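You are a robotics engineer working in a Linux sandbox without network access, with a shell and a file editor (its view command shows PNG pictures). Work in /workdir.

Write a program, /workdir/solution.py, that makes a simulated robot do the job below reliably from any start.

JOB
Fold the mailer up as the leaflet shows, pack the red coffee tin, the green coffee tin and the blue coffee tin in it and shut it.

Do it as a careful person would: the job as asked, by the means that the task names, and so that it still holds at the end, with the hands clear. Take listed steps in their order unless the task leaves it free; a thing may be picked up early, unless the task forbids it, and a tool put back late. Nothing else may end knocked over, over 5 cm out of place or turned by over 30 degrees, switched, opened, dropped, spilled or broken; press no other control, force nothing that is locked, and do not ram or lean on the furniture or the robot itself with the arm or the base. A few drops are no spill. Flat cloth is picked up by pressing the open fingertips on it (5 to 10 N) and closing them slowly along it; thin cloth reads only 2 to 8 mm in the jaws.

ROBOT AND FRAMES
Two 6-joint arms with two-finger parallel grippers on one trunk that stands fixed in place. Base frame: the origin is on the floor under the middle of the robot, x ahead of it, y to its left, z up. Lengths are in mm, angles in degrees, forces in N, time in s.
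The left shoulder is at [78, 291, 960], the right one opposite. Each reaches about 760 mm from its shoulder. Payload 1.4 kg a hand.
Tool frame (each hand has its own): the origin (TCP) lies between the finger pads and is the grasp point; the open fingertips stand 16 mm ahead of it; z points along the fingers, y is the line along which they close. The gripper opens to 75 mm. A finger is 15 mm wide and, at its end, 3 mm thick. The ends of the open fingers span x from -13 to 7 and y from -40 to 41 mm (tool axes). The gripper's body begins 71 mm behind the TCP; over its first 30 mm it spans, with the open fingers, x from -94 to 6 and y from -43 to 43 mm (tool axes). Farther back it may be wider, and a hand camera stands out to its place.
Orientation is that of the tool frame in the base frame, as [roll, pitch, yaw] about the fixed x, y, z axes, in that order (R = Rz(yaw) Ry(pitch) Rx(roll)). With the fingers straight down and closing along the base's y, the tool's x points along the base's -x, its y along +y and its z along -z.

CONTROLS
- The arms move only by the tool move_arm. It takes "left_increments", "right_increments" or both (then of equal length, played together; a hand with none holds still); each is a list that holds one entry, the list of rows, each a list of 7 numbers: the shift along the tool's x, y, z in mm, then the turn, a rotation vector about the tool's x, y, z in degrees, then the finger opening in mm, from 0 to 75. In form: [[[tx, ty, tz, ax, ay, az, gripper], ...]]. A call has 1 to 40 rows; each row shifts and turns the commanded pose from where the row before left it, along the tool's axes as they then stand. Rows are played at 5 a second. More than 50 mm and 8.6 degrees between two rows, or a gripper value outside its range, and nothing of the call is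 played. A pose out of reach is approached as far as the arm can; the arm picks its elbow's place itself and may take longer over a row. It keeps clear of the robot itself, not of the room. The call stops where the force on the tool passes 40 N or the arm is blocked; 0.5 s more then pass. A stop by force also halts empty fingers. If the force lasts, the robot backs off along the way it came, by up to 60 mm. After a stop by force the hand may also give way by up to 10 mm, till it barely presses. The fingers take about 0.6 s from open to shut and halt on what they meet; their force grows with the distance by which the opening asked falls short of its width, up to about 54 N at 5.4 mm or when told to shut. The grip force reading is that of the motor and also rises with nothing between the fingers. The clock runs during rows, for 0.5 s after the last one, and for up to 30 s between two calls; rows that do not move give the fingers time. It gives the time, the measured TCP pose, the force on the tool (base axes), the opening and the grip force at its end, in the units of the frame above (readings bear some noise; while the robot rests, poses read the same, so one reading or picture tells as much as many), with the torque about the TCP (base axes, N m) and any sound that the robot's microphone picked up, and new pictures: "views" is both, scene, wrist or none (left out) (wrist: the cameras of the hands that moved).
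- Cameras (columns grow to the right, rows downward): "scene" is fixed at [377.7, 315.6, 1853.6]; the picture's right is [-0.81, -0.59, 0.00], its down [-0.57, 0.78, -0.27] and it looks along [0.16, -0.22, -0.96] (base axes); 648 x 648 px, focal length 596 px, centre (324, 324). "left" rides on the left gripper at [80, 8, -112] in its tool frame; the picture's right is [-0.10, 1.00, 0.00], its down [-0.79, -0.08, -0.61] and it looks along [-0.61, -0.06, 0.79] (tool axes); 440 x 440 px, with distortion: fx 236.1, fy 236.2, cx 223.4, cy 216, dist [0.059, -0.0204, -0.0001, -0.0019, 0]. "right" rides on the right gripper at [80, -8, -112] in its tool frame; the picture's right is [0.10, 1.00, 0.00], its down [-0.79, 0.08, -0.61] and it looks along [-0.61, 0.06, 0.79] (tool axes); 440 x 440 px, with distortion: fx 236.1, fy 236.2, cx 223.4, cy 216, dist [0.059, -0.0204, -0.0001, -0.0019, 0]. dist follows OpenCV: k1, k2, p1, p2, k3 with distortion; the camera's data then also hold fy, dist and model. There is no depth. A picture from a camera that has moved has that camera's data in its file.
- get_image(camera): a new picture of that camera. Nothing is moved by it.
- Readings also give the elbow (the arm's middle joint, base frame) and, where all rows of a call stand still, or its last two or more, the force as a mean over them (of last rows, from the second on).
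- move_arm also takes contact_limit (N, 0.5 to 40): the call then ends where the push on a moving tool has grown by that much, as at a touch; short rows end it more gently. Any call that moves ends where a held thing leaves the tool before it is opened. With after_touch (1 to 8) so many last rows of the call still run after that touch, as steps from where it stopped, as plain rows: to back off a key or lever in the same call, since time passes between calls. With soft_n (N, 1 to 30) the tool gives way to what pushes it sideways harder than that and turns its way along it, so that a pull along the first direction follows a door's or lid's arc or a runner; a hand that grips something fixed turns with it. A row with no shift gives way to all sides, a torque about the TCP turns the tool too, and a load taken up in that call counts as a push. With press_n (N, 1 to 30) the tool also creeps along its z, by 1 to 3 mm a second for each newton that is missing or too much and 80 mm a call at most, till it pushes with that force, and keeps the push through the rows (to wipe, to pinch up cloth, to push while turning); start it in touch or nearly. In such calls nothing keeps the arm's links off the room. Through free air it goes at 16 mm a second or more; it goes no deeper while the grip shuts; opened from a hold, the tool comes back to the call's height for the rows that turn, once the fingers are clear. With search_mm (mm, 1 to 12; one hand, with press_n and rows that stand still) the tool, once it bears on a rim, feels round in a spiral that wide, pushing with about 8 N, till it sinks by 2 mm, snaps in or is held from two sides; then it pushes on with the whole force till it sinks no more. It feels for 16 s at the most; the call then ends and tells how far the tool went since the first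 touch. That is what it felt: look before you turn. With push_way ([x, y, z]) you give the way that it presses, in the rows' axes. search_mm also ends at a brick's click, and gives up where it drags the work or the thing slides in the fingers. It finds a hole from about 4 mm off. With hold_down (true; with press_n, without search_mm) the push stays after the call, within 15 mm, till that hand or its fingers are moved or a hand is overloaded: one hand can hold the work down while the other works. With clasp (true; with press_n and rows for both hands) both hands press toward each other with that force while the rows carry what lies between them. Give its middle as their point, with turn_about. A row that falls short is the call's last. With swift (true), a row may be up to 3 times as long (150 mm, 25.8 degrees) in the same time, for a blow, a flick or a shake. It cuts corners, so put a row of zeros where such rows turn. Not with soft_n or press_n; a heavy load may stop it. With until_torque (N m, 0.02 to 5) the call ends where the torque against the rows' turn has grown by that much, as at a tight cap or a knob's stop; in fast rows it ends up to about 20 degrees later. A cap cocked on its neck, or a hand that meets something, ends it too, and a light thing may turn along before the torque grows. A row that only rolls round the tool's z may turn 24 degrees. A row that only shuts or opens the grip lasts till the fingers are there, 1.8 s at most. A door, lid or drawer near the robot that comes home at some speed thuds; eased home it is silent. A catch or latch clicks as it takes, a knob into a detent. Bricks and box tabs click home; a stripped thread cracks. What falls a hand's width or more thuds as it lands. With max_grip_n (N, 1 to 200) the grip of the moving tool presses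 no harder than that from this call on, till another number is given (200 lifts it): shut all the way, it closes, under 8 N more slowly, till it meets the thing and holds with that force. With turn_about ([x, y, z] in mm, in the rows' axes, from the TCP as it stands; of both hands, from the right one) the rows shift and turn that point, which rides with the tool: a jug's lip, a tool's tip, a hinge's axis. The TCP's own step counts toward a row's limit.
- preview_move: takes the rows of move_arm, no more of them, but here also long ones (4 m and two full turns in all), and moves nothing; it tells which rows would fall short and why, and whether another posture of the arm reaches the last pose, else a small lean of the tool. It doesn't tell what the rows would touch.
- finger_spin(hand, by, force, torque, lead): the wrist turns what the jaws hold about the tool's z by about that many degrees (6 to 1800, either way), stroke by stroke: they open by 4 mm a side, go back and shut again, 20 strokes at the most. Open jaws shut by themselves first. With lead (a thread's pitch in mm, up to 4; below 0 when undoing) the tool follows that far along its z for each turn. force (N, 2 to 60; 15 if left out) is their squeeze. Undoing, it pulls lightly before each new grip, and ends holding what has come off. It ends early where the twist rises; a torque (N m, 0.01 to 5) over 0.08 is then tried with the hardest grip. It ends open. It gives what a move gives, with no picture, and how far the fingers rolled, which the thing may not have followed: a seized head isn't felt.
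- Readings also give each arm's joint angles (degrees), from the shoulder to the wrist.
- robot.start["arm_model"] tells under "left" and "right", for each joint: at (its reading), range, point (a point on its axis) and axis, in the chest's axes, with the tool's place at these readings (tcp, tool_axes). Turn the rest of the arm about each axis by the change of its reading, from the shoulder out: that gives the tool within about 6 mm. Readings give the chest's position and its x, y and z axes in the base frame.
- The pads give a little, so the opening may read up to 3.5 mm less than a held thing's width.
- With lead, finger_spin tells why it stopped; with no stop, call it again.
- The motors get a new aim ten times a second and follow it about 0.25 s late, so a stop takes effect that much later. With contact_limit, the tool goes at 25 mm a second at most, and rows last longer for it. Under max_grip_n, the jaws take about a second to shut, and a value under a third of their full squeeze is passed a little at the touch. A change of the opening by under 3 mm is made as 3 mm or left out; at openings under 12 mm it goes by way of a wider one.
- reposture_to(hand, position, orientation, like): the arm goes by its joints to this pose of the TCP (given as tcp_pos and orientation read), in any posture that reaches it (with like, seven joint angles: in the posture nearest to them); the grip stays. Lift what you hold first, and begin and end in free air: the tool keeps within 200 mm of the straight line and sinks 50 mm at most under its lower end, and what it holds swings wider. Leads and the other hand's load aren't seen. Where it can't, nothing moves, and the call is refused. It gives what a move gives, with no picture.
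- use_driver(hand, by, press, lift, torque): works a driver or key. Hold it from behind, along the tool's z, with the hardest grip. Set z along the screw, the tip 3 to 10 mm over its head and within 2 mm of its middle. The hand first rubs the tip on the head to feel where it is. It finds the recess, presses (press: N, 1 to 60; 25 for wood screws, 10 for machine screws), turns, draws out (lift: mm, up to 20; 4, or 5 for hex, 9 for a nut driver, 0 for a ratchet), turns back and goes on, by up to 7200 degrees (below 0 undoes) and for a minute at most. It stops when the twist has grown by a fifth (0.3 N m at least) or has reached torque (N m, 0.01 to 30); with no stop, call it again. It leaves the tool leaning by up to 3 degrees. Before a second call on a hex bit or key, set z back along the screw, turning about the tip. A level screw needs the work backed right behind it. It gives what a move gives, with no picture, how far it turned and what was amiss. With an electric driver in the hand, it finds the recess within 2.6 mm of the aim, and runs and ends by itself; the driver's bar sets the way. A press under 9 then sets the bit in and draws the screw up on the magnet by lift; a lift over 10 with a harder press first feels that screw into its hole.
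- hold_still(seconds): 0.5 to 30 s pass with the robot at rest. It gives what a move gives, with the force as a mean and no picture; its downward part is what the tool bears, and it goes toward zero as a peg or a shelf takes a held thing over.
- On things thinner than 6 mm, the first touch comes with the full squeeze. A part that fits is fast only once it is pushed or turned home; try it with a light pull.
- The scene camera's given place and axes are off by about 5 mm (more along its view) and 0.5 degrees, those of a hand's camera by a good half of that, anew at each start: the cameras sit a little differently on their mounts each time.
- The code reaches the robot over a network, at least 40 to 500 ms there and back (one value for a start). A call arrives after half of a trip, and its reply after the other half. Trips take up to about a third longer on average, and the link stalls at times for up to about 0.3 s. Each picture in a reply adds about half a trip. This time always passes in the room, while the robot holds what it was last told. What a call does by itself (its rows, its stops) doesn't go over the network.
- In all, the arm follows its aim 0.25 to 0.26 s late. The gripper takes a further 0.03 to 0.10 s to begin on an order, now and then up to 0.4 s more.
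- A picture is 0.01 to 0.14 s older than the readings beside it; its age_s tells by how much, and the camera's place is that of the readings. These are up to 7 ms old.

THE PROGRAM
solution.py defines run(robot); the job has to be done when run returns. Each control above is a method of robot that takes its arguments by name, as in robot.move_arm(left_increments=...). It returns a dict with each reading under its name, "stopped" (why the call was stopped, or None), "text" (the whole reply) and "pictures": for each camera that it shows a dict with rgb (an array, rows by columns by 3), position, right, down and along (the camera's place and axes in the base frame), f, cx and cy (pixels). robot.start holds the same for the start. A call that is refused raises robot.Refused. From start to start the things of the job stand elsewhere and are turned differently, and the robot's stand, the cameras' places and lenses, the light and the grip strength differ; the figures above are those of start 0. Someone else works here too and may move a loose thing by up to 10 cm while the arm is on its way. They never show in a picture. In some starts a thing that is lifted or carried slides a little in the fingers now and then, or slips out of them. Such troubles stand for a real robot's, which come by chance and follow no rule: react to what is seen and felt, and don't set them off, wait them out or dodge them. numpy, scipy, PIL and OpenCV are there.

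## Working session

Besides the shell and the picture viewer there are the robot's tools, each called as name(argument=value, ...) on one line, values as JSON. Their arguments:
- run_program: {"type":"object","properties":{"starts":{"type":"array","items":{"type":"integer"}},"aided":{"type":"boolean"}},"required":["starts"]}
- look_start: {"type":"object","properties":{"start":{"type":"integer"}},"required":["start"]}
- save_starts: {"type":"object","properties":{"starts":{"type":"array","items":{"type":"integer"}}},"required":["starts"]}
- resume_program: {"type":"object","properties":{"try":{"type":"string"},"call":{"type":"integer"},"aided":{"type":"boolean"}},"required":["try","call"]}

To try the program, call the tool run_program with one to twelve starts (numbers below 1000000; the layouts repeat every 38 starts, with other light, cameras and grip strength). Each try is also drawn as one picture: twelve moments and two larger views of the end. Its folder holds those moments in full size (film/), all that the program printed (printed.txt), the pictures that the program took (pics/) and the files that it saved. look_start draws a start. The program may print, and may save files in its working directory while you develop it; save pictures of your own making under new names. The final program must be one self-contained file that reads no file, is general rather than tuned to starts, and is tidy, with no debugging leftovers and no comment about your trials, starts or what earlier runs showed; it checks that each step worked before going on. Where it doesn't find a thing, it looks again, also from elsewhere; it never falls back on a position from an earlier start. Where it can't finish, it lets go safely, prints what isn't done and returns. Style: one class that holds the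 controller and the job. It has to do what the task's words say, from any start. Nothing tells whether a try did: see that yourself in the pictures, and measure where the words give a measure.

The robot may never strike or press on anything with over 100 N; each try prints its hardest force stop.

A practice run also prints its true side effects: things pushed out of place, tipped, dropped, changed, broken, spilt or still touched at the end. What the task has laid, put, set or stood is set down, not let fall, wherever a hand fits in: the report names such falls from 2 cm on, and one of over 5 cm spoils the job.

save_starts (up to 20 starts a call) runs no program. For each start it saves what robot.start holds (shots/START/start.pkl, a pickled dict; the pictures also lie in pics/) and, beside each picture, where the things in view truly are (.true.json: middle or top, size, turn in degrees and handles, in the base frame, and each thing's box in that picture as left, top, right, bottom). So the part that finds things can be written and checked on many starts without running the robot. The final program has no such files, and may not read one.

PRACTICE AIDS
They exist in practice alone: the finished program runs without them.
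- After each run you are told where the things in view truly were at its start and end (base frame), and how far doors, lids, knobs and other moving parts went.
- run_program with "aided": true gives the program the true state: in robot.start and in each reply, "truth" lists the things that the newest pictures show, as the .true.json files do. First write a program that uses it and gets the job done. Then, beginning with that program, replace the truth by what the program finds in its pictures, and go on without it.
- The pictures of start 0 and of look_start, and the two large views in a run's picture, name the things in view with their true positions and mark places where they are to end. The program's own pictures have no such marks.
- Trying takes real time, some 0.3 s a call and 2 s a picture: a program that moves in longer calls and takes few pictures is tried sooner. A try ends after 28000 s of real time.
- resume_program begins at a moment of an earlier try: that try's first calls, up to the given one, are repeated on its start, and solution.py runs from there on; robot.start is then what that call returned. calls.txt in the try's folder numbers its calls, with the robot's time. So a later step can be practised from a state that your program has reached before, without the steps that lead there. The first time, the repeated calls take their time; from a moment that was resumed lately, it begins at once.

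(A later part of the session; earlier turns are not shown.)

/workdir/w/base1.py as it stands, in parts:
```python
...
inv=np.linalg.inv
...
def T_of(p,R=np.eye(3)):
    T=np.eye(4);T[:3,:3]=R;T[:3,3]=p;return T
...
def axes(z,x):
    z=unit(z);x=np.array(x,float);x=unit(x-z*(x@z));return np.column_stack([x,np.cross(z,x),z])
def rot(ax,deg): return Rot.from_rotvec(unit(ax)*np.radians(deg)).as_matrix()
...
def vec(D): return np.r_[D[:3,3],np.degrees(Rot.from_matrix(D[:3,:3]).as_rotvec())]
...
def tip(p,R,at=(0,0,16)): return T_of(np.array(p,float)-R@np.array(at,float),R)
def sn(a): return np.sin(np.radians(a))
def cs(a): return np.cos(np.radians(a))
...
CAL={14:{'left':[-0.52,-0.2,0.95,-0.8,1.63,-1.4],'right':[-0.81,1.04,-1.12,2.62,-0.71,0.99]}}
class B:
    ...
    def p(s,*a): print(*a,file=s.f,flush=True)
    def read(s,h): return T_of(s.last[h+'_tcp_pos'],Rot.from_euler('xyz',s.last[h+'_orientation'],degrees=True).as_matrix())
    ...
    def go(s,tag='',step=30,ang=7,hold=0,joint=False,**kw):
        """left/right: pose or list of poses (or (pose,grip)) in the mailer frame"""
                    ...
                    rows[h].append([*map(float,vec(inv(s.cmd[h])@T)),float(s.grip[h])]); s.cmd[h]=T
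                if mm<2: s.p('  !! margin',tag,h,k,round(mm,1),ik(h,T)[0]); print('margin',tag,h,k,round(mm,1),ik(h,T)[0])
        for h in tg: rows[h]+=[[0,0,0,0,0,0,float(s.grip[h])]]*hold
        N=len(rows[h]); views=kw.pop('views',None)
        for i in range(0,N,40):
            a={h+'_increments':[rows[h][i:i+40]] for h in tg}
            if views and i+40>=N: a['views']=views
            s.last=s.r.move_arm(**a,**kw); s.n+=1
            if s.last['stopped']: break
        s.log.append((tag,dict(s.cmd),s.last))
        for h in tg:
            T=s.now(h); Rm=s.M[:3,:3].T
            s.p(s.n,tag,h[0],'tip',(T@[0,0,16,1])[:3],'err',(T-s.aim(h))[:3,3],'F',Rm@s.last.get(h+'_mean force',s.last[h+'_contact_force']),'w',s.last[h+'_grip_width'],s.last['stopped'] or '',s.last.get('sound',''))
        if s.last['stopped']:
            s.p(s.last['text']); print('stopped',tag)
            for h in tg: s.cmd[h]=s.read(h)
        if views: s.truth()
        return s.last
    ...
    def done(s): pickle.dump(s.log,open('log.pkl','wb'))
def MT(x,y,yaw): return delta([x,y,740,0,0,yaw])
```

run_program(starts=[14], aided=true)

```text
start 14: the program ran to its end; ended at 31 s after 14 calls; force stops 0; side effects: none; picture: runs/011_start14/film.png
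truly, at the start (base frame, mm): mailer middle [353.0, 66.0, 741.0], turned -102.0 degrees; coffee tin middle [488.0, -280.0, 768.0], turned 64.0 degrees; mailer inside top [357.0, 65.0, 743.0], turned -102.0 degrees; coffee tin middle [579.0, -307.0, 768.0], turned 73.0 degrees; coffee tin middle [670.0, -334.0, 768.0], turned 82.0 degrees; mailer front wall middle [258.0, 86.0, 741.0], turned to 0.0 degrees (shut 90.0, open 0.0); mailer right front ear middle [231.0, -46.0, 741.0], turned to -0.0 degrees (shut 90.0, open 0.0); mailer right outer wall middle [324.0, -71.0, 741.0], turned to 0.0 degrees (shut 90.0, open 0.0); mailer right wall top middle [317.0, -106.0, 741.0], turned to 0.0 degrees (shut 90.0, open 0.0); mailer right inner wall middle [310.0, -139.0, 741.0], turned to 0.0 degrees (shut 90.0, open 0.0); mailer back wall middle [449.0, 45.0, 741.0], turned to -0.0 degrees (shut 90.0, open 0.0); mailer right back ear middle [420.0, -86.0, 741.0], turned to 0.0 degrees (shut 90.0, open 0.0); mailer left front ear middle [286.0, 217.0, 741.0], turned to -0.0 degrees (shut 90.0, open 0.0); mailer left outer wall middle [382.0, 202.0, 741.0], turned to 0.0 degrees (shut 90.0, open 0.0); mailer left wall top middle [389.0, 237.0, 741.0], turned to 0.0 degrees (shut 90.0, open 0.0); mailer left back ear middle [476.0, 177.0, 741.0], turned to 0.0 degrees (shut 90.0, open 0.0)
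truly, at the end (base frame, mm): mailer middle [351.0, 62.0, 742.0], turned -101.0 degrees; coffee tin middle [488.0, -280.0, 768.0], turned 64.0 degrees; mailer inside top [355.0, 62.0, 743.0], turned -101.0 degrees; coffee tin middle [579.0, -307.0, 768.0], turned 73.0 degrees; coffee tin middle [670.0, -334.0, 768.0], turned 82.0 degrees; mailer right front ear middle [230.0, -51.0, 742.0], turned to 0.2 degrees (shut 90.0, open 0.0); mailer right outer wall middle [324.0, -75.0, 742.0], turned to 0.0 degrees (shut 90.0, open 0.0); mailer front wall middle [255.0, 81.0, 742.0], turned to -0.0 degrees (shut 90.0, open 0.0); mailer right wall top middle [317.0, -109.0, 742.0], turned to -0.0 degrees (shut 90.0, open 0.0); mailer right inner wall middle [310.0, -143.0, 742.0], turned to -0.0 degrees (shut 90.0, open 0.0); mailer right back ear middle [420.0, -89.0, 742.0], turned to 0.0 degrees (shut 90.0, open 0.0); mailer back wall middle [447.0, 43.0, 742.0], turned to -0.0 degrees (shut 90.0, open 0.0); mailer left front ear middle [282.0, 213.0, 742.0], turned to 0.0 degrees (shut 90.0, open 0.0); mailer left outer wall middle [378.0, 200.0, 742.0], turned to -0.0 degrees (shut 90.0, open 0.0); mailer right lid wing middle [520.0, -94.0, 742.0], turned to 0.0 degrees (shut 90.0, open 0.0); mailer left wall top middle [384.0, 234.0, 742.0], turned to 0.0 degrees (shut 90.0, open 0.0)
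truly, parts that move: mailer front wall turns from 90 (shut) to 0 (open) degrees: 0 at the start, 0 to 0 on the way, -0 at the end; mailer right front ear turns from 90 (shut) to 0 (open) degrees: -0 at the start, -0 to 10.8 on the way, 0.2 at the end; mailer right outer wall turns from 90 (shut) to 0 (open) degrees: 0 at the start, 0 to 0 on the way, 0 at the end; mailer right wall top turns from 90 (shut) to 0 (open) degrees: 0 at the start, 0 to 0 on the way, -0 at the end; mailer right inner wall turns from 90 (shut) to 0 (open) degrees: 0 at the start, 0 to 0 on the way, -0 at the end; mailer back wall turns from 90 (shut) to 0 (open) degrees: -0 at the start, -0 to -0 on the way, -0 at the end; mailer right back ear turns from 90 (shut) to 0 (open) degrees: 0 at the start, 0 to 0 on the way, 0 at the end; mailer left front ear turns from 90 (shut) to 0 (open) degrees: -0 at the start, -0 to -0 on the way, 0 at the end
```

```bash
cd /workdir; cat $(ls -d runs/* | tail -1)/log.txt
```

```text
1 pre r tip [401.1  47.9 200.6] err [ 1.1 -2.1  0.6] F [-0.5 -1.   0.4] w 0.0  
2 pre l tip [135.6 -86.1  57.7] err [ 0.6 -0.1 -0.7] F [ 0.7  1.4 -0.1] w 72.0  
3 down l tip [135.  -85.2   7.4] err [-0.   0.8  1. ] F [-0.7 -0.9  0.8] w 72.0  
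4 down l tip [135.9 -86.8  -0.4] err [ 0.8 -0.6 11.2] F [-2.7 -1.  10.3] w 71.8  
   truth M[353.0, 66.0, 741.0],-102.0,tilt0
5 close l tip [136.5 -86.5  -0.5] err [ 2.9 -0.3 11. ] F [ 2.9  2.5 10.6] w 65.0  
   truth M[353.0, 65.0, 742.0],-102.0,tilt0
6 rot5 l tip [135.2 -85.7   2.4] err [ 1.7  0.4 10.9] F [ 2.9  3.3 13.6] w 65.0  
   truth M[353.0, 65.0, 742.0],-102.0,tilt0 RFE=5
7 rot10 l tip [135.2 -86.2   5.4] err [ 1.8 -0.1 10.9] F [ 2.1  1.9 13. ] w 64.8  
   truth M[353.0, 65.0, 742.0],-102.0,tilt0 RFE=11
8 rot15 l tip [133.8 -86.9   6.9] err [ 0.9 -0.8  9.4] F [-1.3  0.7 12.3] w 51.0  
   truth M[353.0, 65.0, 742.0],-102.0,tilt0
9 rot30 l tip [128.  -86.2   9.8] err [-1.6 -0.2  3.9] F [ 0.   1.3 -1. ] w 20.5  
   truth M[351.0, 62.0, 742.0],-101.0,tilt0
10 rot45 l tip [122.8 -85.   19. ] err [-1.6  1.   5.7] F [-0.1  0.9  0. ] w 0.0  
   truth M[351.0, 62.0, 742.0],-101.0,tilt0
11 rot60 l tip [116.8 -85.   23.8] err [-0.7  1.   4.8] F [ 0.4 -0.8  0.9] w 0.0  
   truth M[351.0, 62.0, 742.0],-101.0,tilt0
12 open l tip [120.3 -85.1  36.9] err [ 2.4  1.  12.3] F [1.4 0.3 1.8] w 74.8  
   truth M[351.0, 62.0, 742.0],-101.0,tilt0
13 off l tip [117.8 -85.7 134. ] err [0.2 0.3 4.9] F [-0.   0.3 -1.2] w 75.0  
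   truth M[351.0, 62.0, 742.0],-101.0,tilt0
14 wait l tip [118.  -85.5 134.3] err [0.4 0.6 5.2] F [ 0.1  0.2 -0.9] w 75.0  
   truth M[351.0, 62.0, 742.0],-101.0,tilt0
```

```bash
cd /workdir; cat w/base1.py - > solution.py <<'E'
def run(robot):
    b=B(robot,MT(351.6,65.8,-102),CAL[14])
    R0=axes([-sn(2.5),0,-cs(2.5)],[0,-1,0])
    sy=-np.sign(R0[0,1])
    def P(a,w,z,du=0): return tip([97+du,-88,z],rot([0,-1,0],a)@R0,at=(2,sy*w/2,16))
    b.go('pre',right=(tip([400,50,200],axes([0,0,-1],[0,-1,0])),0))
    b.go('pre',left=(P(0,75,60),75),joint=True)
    b.go('down',left=P(0,75,8),step=15,hold=2)
    b.go('down',left=P(0,75,-22),step=5,hold=2)
    b.go('close',left=(P(0,69,-22),0),hold=6,max_grip_n=9,views='wrist')
    b.p(b.last['left_grasp_force'])
    for a in(12,18,24,30,45,60):
        b.go('rot%d'%a,left=P(a,69,-22),ang=6,views='both' if a in(12,18,24) else 'scene')
        b.p(b.last['left_grasp_force'])
    b.go('open',left=(P(60,69,-5),75),hold=4,views='scene')
    b.go('off',left=[P(60,69,100)],hold=3,views='scene')
    b.go('wait',left=None,hold=30,views='scene')
    b.done()
E
python3 w/mock.py 14
```

```text
mock time 27
```

run_program(starts=[14], aided=true)

```text
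start 14: the program ran to its end; ended at 28 s after 14 calls; force stops 0; side effects: none; picture: runs/012_start14/film.png
truly, at the start (base frame, mm): mailer middle [353.0, 66.0, 741.0], turned -102.0 degrees; coffee tin middle [488.0, -280.0, 768.0], turned 64.0 degrees; mailer inside top [357.0, 65.0, 743.0], turned -102.0 degrees; coffee tin middle [579.0, -307.0, 768.0], turned 73.0 degrees; coffee tin middle [670.0, -334.0, 768.0], turned 82.0 degrees; mailer front wall middle [258.0, 86.0, 741.0], turned to 0.0 degrees (shut 90.0, open 0.0); mailer right front ear middle [231.0, -46.0, 741.0], turned to -0.0 degrees (shut 90.0, open 0.0); mailer right outer wall middle [324.0, -71.0, 741.0], turned to 0.0 degrees (shut 90.0, open 0.0); mailer right wall top middle [317.0, -106.0, 741.0], turned to 0.0 degrees (shut 90.0, open 0.0); mailer right inner wall middle [310.0, -139.0, 741.0], turned to 0.0 degrees (shut 90.0, open 0.0); mailer back wall middle [449.0, 45.0, 741.0], turned to -0.0 degrees (shut 90.0, open 0.0); mailer right back ear middle [420.0, -86.0, 741.0], turned to 0.0 degrees (shut 90.0, open 0.0); mailer left front ear middle [286.0, 217.0, 741.0], turned to -0.0 degrees (shut 90.0, open 0.0); mailer left outer wall middle [382.0, 202.0, 741.0], turned to 0.0 degrees (shut 90.0, open 0.0); mailer left wall top middle [389.0, 237.0, 741.0], turned to 0.0 degrees (shut 90.0, open 0.0); mailer left back ear middle [476.0, 177.0, 741.0], turned to 0.0 degrees (shut 90.0, open 0.0)
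truly, at the end (base frame, mm): mailer middle [349.0, 60.0, 742.0], turned -101.0 degrees; coffee tin middle [488.0, -280.0, 768.0], turned 64.0 degrees; mailer inside top [353.0, 59.0, 743.0], turned -101.0 degrees; coffee tin middle [579.0, -307.0, 768.0], turned 73.0 degrees; coffee tin middle [670.0, -334.0, 768.0], turned 82.0 degrees; mailer right front ear middle [229.0, -55.0, 742.0], turned to 0.0 degrees (shut 90.0, open 0.0); mailer front wall middle [253.0, 78.0, 742.0], turned to 0.0 degrees (shut 90.0, open 0.0); mailer right outer wall middle [323.0, -78.0, 742.0], turned to 0.0 degrees (shut 90.0, open 0.0); mailer right wall top middle [317.0, -112.0, 742.0], turned to -0.0 degrees (shut 90.0, open 0.0); mailer right inner wall middle [311.0, -146.0, 742.0], turned to -0.0 degrees (shut 90.0, open 0.0); mailer right back ear middle [419.0, -91.0, 742.0], turned to 0.0 degrees (shut 90.0, open 0.0); mailer back wall middle [446.0, 42.0, 742.0], turned to -0.0 degrees (shut 90.0, open 0.0); mailer left front ear middle [279.0, 210.0, 742.0], turned to 0.0 degrees (shut 90.0, open 0.0); mailer left outer wall middle [375.0, 197.0, 742.0], turned to -0.0 degrees (shut 90.0, open 0.0); mailer left wall top middle [381.0, 232.0, 742.0], turned to 0.0 degrees (shut 90.0, open 0.0); mailer right lid wing middle [520.0, -95.0, 742.0], turned to 0.0 degrees (shut 90.0, open 0.0)
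truly, parts that move: mailer front wall turns from 90 (shut) to 0 (open) degrees: 0 at the start, 0 to 0 on the way, 0 at the end; mailer right front ear turns from 90 (shut) to 0 (open) degrees: -0 at the start, -0 to 0.2 on the way, 0 at the end; mailer right outer wall turns from 90 (shut) to 0 (open) degrees: 0 at the start, 0 to 0 on the way, 0 at the end; mailer right wall top turns from 90 (shut) to 0 (open) degrees: 0 at the start, 0 to 0 on the way, -0 at the end; mailer right inner wall turns from 90 (shut) to 0 (open) degrees: 0 at the start, 0 to 0 on the way, -0 at the end; mailer back wall turns from 90 (shut) to 0 (open) degrees: -0 at the start, -0 to -0 on the way, -0 at the end; mailer right back ear turns from 90 (shut) to 0 (open) degrees: 0 at the start, 0 to 0 on the way, 0 at the end; mailer left front ear turns from 90 (shut) to 0 (open) degrees: -0 at the start, -0 to -0 on the way, 0 at the end
```

```bash
cd /workdir; cat $(ls -d runs/* | tail -1)/log.txt
```

```text
1 pre r tip [401.1  47.9 200.6] err [ 1.1 -2.1  0.6] F [-0.5 -1.   0.4] w 0.0  
2 pre l tip [134.9 -86.9  57.6] err [ 0.4 -0.9 -0.8] F [-3.  -2.1  0. ] w 75.0  
3 down l tip [135.1 -85.2   7.3] err [0.6 0.8 0.9] F [-0.2 -0.1  1.2] w 75.0  
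4 down l tip [134.8 -86.7  -0.4] err [ 0.2 -0.6 23.2] F [-2.  -0.7 11. ] w 74.8  
5 close l tip [133.9 -85.5  -0.5] err [ 2.2  0.5 23. ] F [ 2.7  2.8 11.2] w 67.5  
   truth M[353.0, 65.0, 742.0],-102.0,tilt0
6.6
6 rot12 l tip [131.4 -86.8   5.5] err [ 0.3 -0.7 21.7] F [-2.8 -1.4 13.3] w 53.5  
   truth M[353.0, 65.0, 742.0],-102.0,tilt0
0.1
7 rot18 l tip [128.1 -87.    7. ] err [-2.1 -1.  19.8] F [-0.3  2.7  7.9] w 38.5  
   truth M[352.0, 63.0, 742.0],-101.0,tilt0
0.0
8 rot24 l tip [127.4 -87.3   6.8] err [-1.6 -1.2 16.2] F [0.3 0.3 0.2] w 17.5  
   truth M[349.0, 60.0, 742.0],-101.0,tilt0
0.1
9 rot30 l tip [126.8 -86.9   8.2] err [-0.7 -0.8 14.4] F [ 1.1  1.2 -1.7] w 0.0  
   truth M[349.0, 60.0, 742.0],-101.0,tilt0
0.1
10 rot45 l tip [122.5 -84.8  17.4] err [ 0.1  1.2 16.1] F [ 0.3 -0.4  1.3] w 0.0  
   truth M[349.0, 60.0, 742.0],-101.0,tilt0
0.5
11 rot60 l tip [115.8 -85.2  24. ] err [ 0.3  0.7 17. ] F [-0.2  1.2 -1.1] w 0.0  
   truth M[349.0, 60.0, 742.0],-101.0,tilt0
0.2
12 open l tip [115.3 -84.7  40.9] err [-0.2  1.2 16.8] F [ 0.7  1.  -1.2] w 74.8  
   truth M[349.0, 60.0, 742.0],-101.0,tilt0
13 off l tip [115.7 -85.8 145.3] err [ 0.2  0.2 16.2] F [ 0.3  0.3 -1.3] w 74.8  
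   truth M[349.0, 60.0, 742.0],-101.0,tilt0
14 wait l tip [115.8 -85.6 145.5] err [ 0.2  0.3 16.4] F [ 0.1  0.6 -0.9] w 74.8  
   truth M[349.0, 60.0, 742.0],-101.0,tilt0
```

```bash
cd /workdir; python3 - <<'E'
import pickle,glob
for run in('009_start14','011_start14','012_start14'):
    log=pickle.load(open(f'runs/{run}/log.pkl','rb'))
    for i,(t,c,r) in enumerate(log):
        ex=[l for l in r['text'].split('\n') if not l.startswith(('left_','right_','chest','time_s','left joints','right joints','truth'))]
        if ex: print(run,i+1,t,r['time_s'],[e[:400] for e in ex])
print(r.keys())
E
cat runs/012_start14/calls.txt | head -6
```

```text
012_start14 4 down 6.7 ["left hand out of reach, approached as far as the arm can: row 4 (row 4: the arm would meet the robot's body; short by 5.0 mm and 0.0 degrees)"]
dict_keys(['stopped', 'text', 'time_s', 'left_tcp_pos', 'left_orientation', 'left_contact_force', 'left_mean force', 'left_torque', 'left_grip_width', 'left_grasp_force', 'left_joint angles', 'left_elbow', 'right_tcp_pos', 'right_orientation', 'right_contact_force', 'right_mean force', 'right_torque', 'right_grip_width', 'right_grasp_force', 'right_joint angles', 'right_elbow', "left joints allow a turn about the tool's z of", 'chest position', 'chest axes', 'truth', 'pictures'])
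1 1.2 s move_arm
2 3.3 s move_arm
3 5.2 s move_arm
4 6.7 s move_arm
5 8.8 s move_arm
6 10.5 s move_arm
```

```bash
cd /workdir; python3 - <<'E'
s=open('w/base1.py').read()
s=s.replace("            if s.last['stopped']: break\n","""            for l in s.last.get('text','').split('\\n'):
                if 'reach' in l or 'sound' in l or 'heard' in l or 'click' in l: s.p('  !!',tag,l[:250])
            if s.last['stopped']: break
""")
open('w/base1.py','w').write(s)
E
cat w/base1.py - > solution.py <<'E'
def run(robot):
    b=B(robot,MT(351.6,65.8,-102),CAL[14])
    b.go('pre',right=(tip([400,50,200],axes([0,0,-1],[0,-1,0])),0))
    if hasattr(robot,'preview_move'):
      for xd in([-1,0,0],[0,-1,0],[0,1,0]):
        for z in(760,800,840,880):
            A=T_of([330,150,z],axes([0,0,-1],xd)); rows=[[*map(float,vec(inv(b.cmd['left'])@A)),75]]+[[*map(float,A[:3,:3].T@[-6,0,0]),0,0,0,75]]*39
            r=robot.preview_move(left_increments=[rows]); b.p(xd,z,r['text'][:330].replace('\n',' '))
    R0=axes([-sn(2.5),0,-cs(2.5)],[0,-1,0])
    sy=-np.sign(R0[0,1])
    def P(a,w,z,du=0): return tip([170+du,0,z],rot([0,-1,0],a)@R0,at=(2,sy*w/2,16))
    b.go('pre',left=(P(0,75,60),75),joint=True)
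    b.go('down',left=P(0,75,8),step=15,hold=2)
    b.go('down',left=P(0,75,-18),step=5,hold=2)
    b.go('close',left=(P(0,69,-18),0),hold=6,max_grip_n=6,views='wrist')
    b.p(b.last['left_grasp_force'])
    for a in(12,18,24,30,45):
        b.go('rot%d'%a,left=P(a,69,-18),ang=6,views='both' if a in(12,18,24) else 'scene')
        b.p(b.last['left_grasp_force'])
    b.go('open',left=(P(45,69,-5),75),hold=4,views='scene')
    b.go('off',left=[P(45,69,100)],hold=3,views='scene')
    b.go('wait',left=None,hold=30,views='scene')
    b.done()
E
python3 w/mock.py 14
```

```text
margin pre left 0 -0.3 [-56.8  79.   14.7  88.1   0.1 -43.9]
margin down left 0 -8.1 [-56.8  84.6  14.7  82.5   0.1 -43.9]
margin down left 0 -6.7 [-56.8  87.5  14.7  79.7   0.1 -43.9]
margin close left 0 -4.5 [-56.6  87.4  14.7  79.7   0.1 -43.7]
mock time 26
```

```bash
cd /workdir; python3 - <<'E'
s=open('solution.py').read()
a=s.index("    R0=axes([-sn(2.5)"); e=s.index("    b.go('pre',left=(P(0,75,60)")
s=s[:a]+"""    R0=axes([0,sn(2.5),-cs(2.5)],[-1,0,0])
    sy=np.sign(R0[1,1])
    def P(a,w,z,du=0): return tip([-35,-59,z],rot([-1,0,0],a)@R0,at=(2,sy*w/2,16))
"""+s[e:].replace('30,45)','30,36)').replace('P(45','P(36').replace(',69,100',',69,40').replace('-18)','-14)')
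open('solution.py','w').write(s)
E
python3 w/mock.py 14
```

```text
mock time 27
```

run_program(starts=[14], aided=true)

```text
start 14: the program ran to its end; ended at 29 s after 25 calls; force stops 2, the hardest at 45 N; side effects: none; picture: runs/013_start14/film.png
truly, at the start (base frame, mm): mailer middle [353.0, 66.0, 741.0], turned -102.0 degrees; coffee tin middle [488.0, -280.0, 768.0], turned 64.0 degrees; mailer inside top [357.0, 65.0, 743.0], turned -102.0 degrees; coffee tin middle [579.0, -307.0, 768.0], turned 73.0 degrees; coffee tin middle [670.0, -334.0, 768.0], turned 82.0 degrees; mailer front wall middle [258.0, 86.0, 741.0], turned to 0.0 degrees (shut 90.0, open 0.0); mailer right front ear middle [231.0, -46.0, 741.0], turned to -0.0 degrees (shut 90.0, open 0.0); mailer right outer wall middle [324.0, -71.0, 741.0], turned to 0.0 degrees (shut 90.0, open 0.0); mailer right wall top middle [317.0, -106.0, 741.0], turned to 0.0 degrees (shut 90.0, open 0.0); mailer right inner wall middle [310.0, -139.0, 741.0], turned to 0.0 degrees (shut 90.0, open 0.0); mailer back wall middle [449.0, 45.0, 741.0], turned to -0.0 degrees (shut 90.0, open 0.0); mailer right back ear middle [420.0, -86.0, 741.0], turned to 0.0 degrees (shut 90.0, open 0.0); mailer left front ear middle [286.0, 217.0, 741.0], turned to -0.0 degrees (shut 90.0, open 0.0); mailer left outer wall middle [382.0, 202.0, 741.0], turned to 0.0 degrees (shut 90.0, open 0.0); mailer left wall top middle [389.0, 237.0, 741.0], turned to 0.0 degrees (shut 90.0, open 0.0); mailer left back ear middle [476.0, 177.0, 741.0], turned to 0.0 degrees (shut 90.0, open 0.0)
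truly, at the end (base frame, mm): mailer middle [341.0, 74.0, 742.0], turned -102.0 degrees; coffee tin middle [488.0, -280.0, 768.0], turned 64.0 degrees; mailer inside top [345.0, 74.0, 743.0], turned -102.0 degrees; coffee tin middle [579.0, -307.0, 768.0], turned 73.0 degrees; coffee tin middle [670.0, -334.0, 768.0], turned 82.0 degrees; mailer front wall middle [245.0, 94.0, 742.0], turned to 0.1 degrees (shut 90.0, open 0.0); mailer left front ear middle [273.0, 226.0, 742.0], turned to 0.0 degrees (shut 90.0, open 0.0); mailer left outer wall middle [369.0, 212.0, 742.0], turned to 0.0 degrees (shut 90.0, open 0.0); mailer left wall top middle [376.0, 246.0, 742.0], turned to 0.0 degrees (shut 90.0, open 0.0); mailer back wall middle [437.0, 55.0, 742.0], turned to -0.0 degrees (shut 90.0, open 0.0); mailer right front ear middle [219.0, -38.0, 742.0], turned to 0.0 degrees (shut 90.0, open 0.0); mailer right outer wall middle [312.0, -63.0, 742.0], turned to 0.0 degrees (shut 90.0, open 0.0); mailer left inner wall middle [383.0, 279.0, 742.0], turned to 0.0 degrees (shut 90.0, open 0.0); mailer left back ear middle [463.0, 187.0, 742.0], turned to 0.0 degrees (shut 90.0, open 0.0); mailer right wall top middle [305.0, -97.0, 742.0], turned to -0.0 degrees (shut 90.0, open 0.0); mailer right back ear middle [408.0, -77.0, 742.0], turned to 0.0 degrees (shut 90.0, open 0.0)
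truly, parts that move: mailer front wall turns from 90 (shut) to 0 (open) degrees: 0 at the start, 0 to 0.1 on the way, 0.1 at the end; mailer right front ear turns from 90 (shut) to 0 (open) degrees: -0 at the start, -0 to -0 on the way, 0 at the end; mailer right outer wall turns from 90 (shut) to 0 (open) degrees: 0 at the start, 0 to 0 on the way, 0 at the end; mailer right wall top turns from 90 (shut) to 0 (open) degrees: 0 at the start, 0 to 0 on the way, -0 at the end; mailer right inner wall turns from 90 (shut) to 0 (open) degrees: 0 at the start, 0 to 0 on the way, 0 at the end; mailer back wall turns from 90 (shut) to 0 (open) degrees: -0 at the start, -0 to -0 on the way, -0 at the end; mailer right back ear turns from 90 (shut) to 0 (open) degrees: 0 at the start, 0 to 0 on the way, 0 at the end; mailer left front ear turns from 90 (shut) to 0 (open) degrees: -0 at the start, -0 to -0 on the way, 0 at the end
stopped close
stopped rot12
```

```bash
cd /workdir; cat $(ls -d runs/* | tail -1)/log.txt | cut -c1-260
```

```text
1 pre r tip [400.2  48.2 200.4] err [ 0.2 -1.8  0.4] F [-0.3  0.   1. ] w 0.0  
[-1, 0, 0] 760 left hand would fall short: row 28, 29, 30, 31, 32, 33, 34, 35, 36, 37, 38, 39, 40 (row 28: the arm would meet the robot's body; short by 4.0 mm and 0.0 degrees; no clear posture reaches the last pose from here)
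[-1, 0, 0] 800 left hand would fall short: row 28, 29, 30, 31, 32, 33, 34, 35, 36, 37, 38, 39, 40 (row 28: the arm would meet the robot's body; short by 4.0 mm and 0.0 degrees; no clear posture reaches the last pose from here)
[-1, 0, 0] 840 left hand would fall short: row 28, 29, 30, 31, 32, 33, 34, 35, 36, 37, 38, 39, 40 (row 28: the arm would meet the robot's body; short by 4.0 mm and 0.0 degrees; no clear posture reaches the last pose from here)
[-1, 0, 0] 880 every row is in reach
[0, -1, 0] 760 left hand would fall short: row 14, 15, 16, 17, 18, 19, 20, 21, 22, 23, 24, 25, 26, 27, 28, 29, 30, 31, 32, 33, 34, 35, 36, 37, 38, 39, 40 (row 14: joint 6 at its end (1 is at the shoulder); short by 5.0 mm and 0.0 degrees; no clear posture reac
[0, -1, 0] 800 left hand would fall short: row 14, 15, 16, 17, 18, 19, 20, 21, 22, 23, 24, 25, 26, 27, 28, 29, 30, 31, 32, 33, 34, 35, 36, 37, 38, 39, 40 (row 14: joint 6 at its end (1 is at the shoulder); short by 5.0 mm and 0.0 degrees; no clear posture reac
[0, -1, 0] 840 left hand would fall short: row 14, 15, 16, 17, 18, 19, 20, 21, 22, 23, 24, 25, 26, 27, 28, 29, 30, 31, 32, 33, 34, 35, 36, 37, 38, 39, 40 (row 14: joint 6 at its end (1 is at the shoulder); short by 5.0 mm and 0.0 degrees; no clear posture reac
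[0, -1, 0] 880 left hand would fall short: row 14, 15, 16, 17, 18, 19, 20, 21, 22, 23, 24, 25, 26, 27, 28, 29, 30, 31, 32, 33, 34, 35, 36, 37, 38, 39, 40 (row 14: joint 6 at its end (1 is at the shoulder); short by 5.0 mm and 0.0 degrees; no clear posture reac
[0, 1, 0] 760 left hand would fall short: row 19, 20, 21, 22, 23, 24, 25, 26, 27, 28, 29, 30, 31, 32, 33, 34, 35, 36, 37, 38, 39, 40 (row 19: the arm would meet the robot's body; short by 6.0 mm and 0.0 degrees; no clear posture reaches the last pose from here
[0, 1, 0] 800 left hand would fall short: row 19, 20, 21, 22, 23, 24, 25, 26, 27, 28, 29, 30, 31, 32, 33, 34, 35, 36, 37, 38, 39, 40 (row 19: the arm would meet the robot's body; short by 6.0 mm and 0.0 degrees; no clear posture reaches the last pose from here
[0, 1, 0] 840 left hand would fall short: row 22, 23, 24, 25, 26, 27, 28, 29, 30, 31, 32, 33, 34, 35, 36, 37, 38, 39, 40 (row 22: the arm would meet the robot's body; short by 8.0 mm and 0.0 degrees; no clear posture reaches the last pose from here)
[0, 1, 0] 880 every row is in reach
2 pre l tip [-32.9 -96.6  58.3] err [ 0.1 -0.1 -0.1] F [ 1.5  2.2 -1.6] w 75.0  
3 down l tip [-33.4 -95.5   7.5] err [-0.4  1.   1.1] F [-0.1 -0.4  1.3] w 75.0  
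4 down l tip [ -37.2 -100.6   -6.2] err [-3.9 -3.7  9.4] F [ 2.5  0.7 38.5] w 74.8  
5 close l tip [-34.6 -97.8  -1.9] err [-1.3 -4.1 13.7] F [ 4.3  1.6 17.2] w 71.8 stopped in row 2 (left hand): the force on the tool passed its limit at 45 N (the readings are from after the stop); the commanded pose is now the measured one 
time_s: 12.5
left_tcp_pos: [263.8, 115.9, 754.7]
left_orientation: [179.3, 0.4, 77.3]
left_contact_force: [0.7, -4.5, 17.2]
left_torque: [-0.01, 0.4, 0.03]
left_grip_width: 71.8
left_grasp_force: 0.0
left_joint angles: [49.6, 27.2, 0.0, 128.7, 23.2, 90.2, -53.1]
left_elbow: [150.9, 192.9, 1195.0]
right_tcp_pos: [321.9, -331.7, 954.8]
right_orientation: [179.3, 2.6, 169.9]
right_contact_force: [-1.4, 0.0, -0.2]
right_torque: [0.05, 0.0, 0.02]
right_grip_width: 0.0
right_grasp_force: 44.2
right_joint angles: [-7.7, 5.6, 0.0, 104.1, 67.7, 89.4, 2.5]
right_elbow: [105.1, -306.0, 1223.0]
left joints allow a turn about the tool's z of: [10.0, -180.0]
chest position: [-0.2, -0.0, 960.0]
chest axes: [[1.0, 0.0, 0.0002], [0.0, 1.0, 0.0001], [-0.0002, -0.0001, 1.0]]
stops so far: 1, the hardest at 45 N
stopped in row 2 (left hand): the force on the tool passed its limit at 45 N (the readings are from after the stop); the commanded pose is now the measured one
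   truth M[351.0, 66.0, 742.0],-102.0,tilt0
0.0
6 rot12 l tip [-35.6 -98.6   5.2] err [-2.  -5.8 13.5] F [ 3.3 -1.  19. ] w 71.5 stopped in row 2 (left hand): the force on the tool passed its limit at 43 N (the readings are from after the stop); the commanded pose is now the measured one 
time_s: 13.8
left_tcp_pos: [266.0, 116.3, 761.9]
left_orientation: [-170.3, -0.5, 77.3]
left_contact_force: [-1.7, -3.0, 19.0]
left_torque: [-0.28, -0.59, -0.19]
left_grip_width: 71.5
left_grasp_force: 0.0
left_joint angles: [46.4, 32.5, 0.0, 118.2, 37.7, 85.1, -56.6]
left_elbow: [172.2, 183.1, 1182.8]
right_tcp_pos: [321.9, -331.7, 954.8]
right_orientation: [179.3, 2.6, 169.8]
right_contact_force: [-0.7, 0.1, 0.3]
right_torque: [-0.01, -0.02, -0.05]
right_grip_width: 0.0
right_grasp_force: 44.2
right_joint angles: [-7.7, 5.6, 0.0, 104.0, 67.7, 89.4, 2.5]
right_elbow: [105.1, -306.0, 1223.0]
left joints allow a turn about the tool's z of: [60.0, -180.0]
chest position: [-0.3, -0.0, 960.0]
chest axes: [[1.0, 0.0, 0.0002], [0.0, 1.0, 0.0001], [-0.0002, -0.0001, 1.0]]
stops so far: 2, the hardest at 45 N
stopped in row 2 (left hand): the force on the tool passed its limit at 43 N (the readings are from after the stop); the commanded pose is now the measured one
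   truth M[351.0, 66.0, 742.0],-102.0,tilt0
0.0
7 rot18 l tip [-37.5 -94.9   2.2] err [-4.1 -2.6  6.9] F [ 4.6  0.1 31.9] w 53.8  
   truth M[351.0, 67.0, 742.0],-102.0,tilt0
0.1
8 rot24 l tip [-37.4 -89.    3.5] err [-4.1  1.8  4.9] F [ 3.2  4.7 26.9] w 37.0  
   truth M[349.0, 67.0, 742.0],-102.0,tilt0
0.1
9 rot30 l tip [-36.8 -84.5   4.5] err [-3.6  4.7  2.7] F [ 3.2  7.6 24. ] w 20.8  
   truth M[346.0, 68.0, 742.0],-102.0,tilt0
0.1
10 rot36 l tip [-37.6 -91.    3.9] err [-4.4 -3.2 -1.2] F [-0.9 -0.6  0.7] w 0.0  
   truth M[334.0, 74.0, 742.0],-101.0,tilt0
0.6
11 open l tip [ -38.4 -110.9   25.9] err [ -5.3 -21.8  10.8] F [ 0.4 -2.3  5.9] w 74.5  
   truth M[339.0, 75.0, 742.0],-102.0,tilt0
12 off l tip [-34.3 -89.6  54.4] err [-1.4 -1.7 -4.7] F [ 0.9  1.8 -0.9] w 75.0  
   truth M[341.0, 74.0, 742.0],-102.0,tilt0
13 wait l tip [-34.3 -89.6  54.6] err [-1.4 -1.7 -4.5] F [ 0.6  1.3 -0.7] w 75.0  
   truth M[341.0, 74.0, 742.0],-102.0,tilt0
```

```bash
cd /workdir; ls; ls w runs; cat w/base1.py
```

```text
pics
runs
shots
solution.py
start0
w
runs:
003_start13
004_start13
004_start14
005_start14
006_start14
007_start14
008_start14
009_start14
010_start14
011_start14
012_start14
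013_start14

w:
base0.py
base1.py
cal.pkl
calx.pkl
flat.py
geo.py
kin.py
leaf.png
m.png
mock.py
mont.py
ov0.png
ov1.png
ov2.png
ov3.png
ovx.png
r0.png
rect.py
s0.png
t1.py
t2.py
t3.py
t4.py
import numpy as np, cv2, pickle, json
from scipy.spatial.transform import Rotation as Rot
np.set_printoptions(precision=1,suppress=True,linewidth=200)
inv=np.linalg.inv
HANDS=('left','right')
def T_of(p,R=np.eye(3)):
    T=np.eye(4);T[:3,:3]=R;T[:3,3]=p;return T
def unit(v):
    v=np.array(v,float);return v/np.linalg.norm(v)
def axes(z,x):
    z=unit(z);x=np.array(x,float);x=unit(x-z*(x@z));return np.column_stack([x,np.cross(z,x),z])
def rot(ax,deg): return Rot.from_rotvec(unit(ax)*np.radians(deg)).as_matrix()
def delta(x): return T_of(x[:3],Rot.from_rotvec(np.radians(x[3:])).as_matrix())
def vec(D): return np.r_[D[:3,3],np.degrees(Rot.from_matrix(D[:3,:3]).as_rotvec())]
def about(p,ax,deg): return T_of(p)@T_of([0,0,0],rot(ax,deg))@T_of(-np.array(p,float))
def tip(p,R,at=(0,0,16)): return T_of(np.array(p,float)-R@np.array(at,float),R)
def sn(a): return np.sin(np.radians(a))
def cs(a): return np.cos(np.radians(a))
def ik(hand,T):
    R=T[:3,:3];p=T[:3,3]
    W=p-166.5*R[:,2]-44*R[:,0]
    d=W-[60,300 if hand=='left' else -300,960.]; az=np.arctan2(d[1],d[0]); er=np.array([np.cos(az),np.sin(az),0]); et=np.array([-er[1],er[0],0])
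    z=R[:,2]; q5=np.arcsin(np.clip(z@et,-1,1)); pit=np.arctan2(z@er,z[2])%(2*np.pi)
    d4=er*np.sin(pit)+np.array([0,0,1])*np.cos(pit)
    J4=d-73.9*d4; r=J4@er-20; h=J4[2]; L=np.hypot(r,h)
    c=(L*L-264**2-252.2**2)/(2*264*252.2)
    e=np.arccos(np.clip(c,-1,1)); q2=np.arctan2(r,h)-np.arctan2(252.2*np.sin(e),264+252.2*np.cos(e)); q3=e+np.radians(13.77)
    q4=pit-q2-q3
    x0=np.cross(et,d4); y0=np.cross(z,x0)
    q6=np.arctan2(R[:,0]@y0,R[:,0]@x0)
    return np.degrees([az,q2,q3,q4,q5,q6]),L
def margin(hand,T):
    q,L=ik(hand,T)
    return min(516-L,(88-abs(q[3]))*3,(88-abs(q[4]))*3,(118-abs(q[5]))*3,(118-q[1])*3,(175-q[2])*3)
def fk(hand,q):
    a,q2,q3,q4,q5,q6=np.radians(q); er=np.array([np.cos(a),np.sin(a),0]); et=np.array([-er[1],er[0],0]); ez=np.array([0,0,1.])
    dd=lambda t: er*np.sin(t)+ez*np.cos(t)
    d4=dd(q2+q3+q4)
    W=np.array([60,300 if hand=='left' else -300,960.])+20*er+264*dd(q2)+252.2*dd(q2+q3-np.radians(13.77))+73.9*d4
    z=d4*np.cos(q5)+et*np.sin(q5); x0=np.cross(et,d4); x=x0*np.cos(q6)+np.cross(z,x0)*np.sin(q6)
    return T_of(W+166.5*z+44*x,np.column_stack([x,np.cross(z,x),z]))
CAL={14:{'left':[-0.52,-0.2,0.95,-0.8,1.63,-1.4],'right':[-0.81,1.04,-1.12,2.62,-0.71,0.99]}}
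class B:
    def __init__(s,robot,M,dq,cmd=None,grip=None):
        s.r=robot; s.last=robot.start; s.dq={h:np.array(dq[h]) for h in HANDS}
        s.cmd={h:s.read(h) for h in HANDS}
        s.grip={h:float(np.clip(s.last[h+'_grip_width'],0,75)) for h in HANDS}
        s.log=[]; s.M=M; s.f=open('log.txt','w'); s.n=0
    def p(s,*a): print(*a,file=s.f,flush=True)
    def read(s,h): return T_of(s.last[h+'_tcp_pos'],Rot.from_euler('xyz',s.last[h+'_orientation'],degrees=True).as_matrix())
    def toM(s,h,T): return inv(s.M)@fk(h,ik(h,T)[0]+s.dq[h])
    def now(s,h): return s.toM(h,s.read(h))
    def aim(s,h): return s.toM(h,s.cmd[h])
    def go(s,tag='',step=30,ang=7,hold=0,joint=False,**kw):
        """left/right: pose or list of poses (or (pose,grip)) in the mailer frame"""
        tg={h:kw.pop(h) for h in HANDS if h in kw}
        tg={h:(v if isinstance(v,list) else [v]) for h,v in tg.items()}
        K=max(len(v) for v in tg.values()); rows={h:[] for h in tg}; cmds={h:[] for h in tg}
        for k in range(K):
            seg={}; n=1
            for h,v in tg.items():
                w=v[min(k,len(v)-1)]
                if isinstance(w,tuple): w,s.grip[h]=w
                A=s.aim(h); w=A if w is None else w; seg[h]=(A,w); d=vec(inv(A)@w)
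                n=max(n,np.linalg.norm(d[:3])/step,np.linalg.norm(d[3:])/ang)
            n=int(np.ceil(n*(1.25 if joint else 1)-1e-6))
            for h,(A,w) in seg.items():
                d=vec(inv(A)@w); qa,qb=ik(h,s.M@A)[0],ik(h,s.M@w)[0]; mm=99
                for i in range(1,n+1):
                    q=qa+(qb-qa)*i/n if joint else ik(h,s.M@A@delta(d*i/n))[0]
                    T=fk(h,q-s.dq[h]); mm=min(mm,margin(h,T),99 if joint else 516-ik(h,s.M@A@delta(d*i/n))[1])
                    rows[h].append([*map(float,vec(inv(s.cmd[h])@T)),float(s.grip[h])]); s.cmd[h]=T
                if mm<2: s.p('  !! margin',tag,h,k,round(mm,1),ik(h,T)[0]); print('margin',tag,h,k,round(mm,1),ik(h,T)[0])
        for h in tg: rows[h]+=[[0,0,0,0,0,0,float(s.grip[h])]]*hold
        N=len(rows[h]); views=kw.pop('views',None)
        for i in range(0,N,40):
            a={h+'_increments':[rows[h][i:i+40]] for h in tg}
            if views and i+40>=N: a['views']=views
            s.last=s.r.move_arm(**a,**kw); s.n+=1
            for l in s.last.get('text','').split('\n'):
                if 'reach' in l or 'sound' in l or 'heard' in l or 'click' in l: s.p('  !!',tag,l[:250])
            if s.last['stopped']: break
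        s.log.append((tag,dict(s.cmd),s.last))
        for h in tg:
            T=s.now(h); Rm=s.M[:3,:3].T
            s.p(s.n,tag,h[0],'tip',(T@[0,0,16,1])[:3],'err',(T-s.aim(h))[:3,3],'F',Rm@s.last.get(h+'_mean force',s.last[h+'_contact_force']),'w',s.last[h+'_grip_width'],s.last['stopped'] or '',s.last.get('sound',''))
        if s.last['stopped']:
            s.p(s.last['text']); print('stopped',tag)
            for h in tg: s.cmd[h]=s.read(h)
        if views: s.truth()
        return s.last
    def look(s,cam='scene'):
        r=s.r.get_image(camera=cam); s.n+=1; s.log.append(('img',dict(s.cmd),r)); s.truth(r); return r
    def truth(s,r=None):
        th=(r or s.last).get('truth') or []
        o=[]
        for t in th:
            if t['name']=='mailer':
                o.insert(0,f"M{t['centre']},{t['yaw']},tilt{t['tilt']}")
            elif 'now' in t: o.append(''.join(w[0] for w in t['name'].split()[1:]).upper()+('ing' if 'wing' in t['name'] else '')+f"={t['now']:.0f}")
        s.p("   truth"," ".join(sorted(x for x in o if not x.endswith(("=0","=-0")))))
    def done(s): pickle.dump(s.log,open('log.pkl','wb'))
def MT(x,y,yaw): return delta([x,y,740,0,0,yaw])
```

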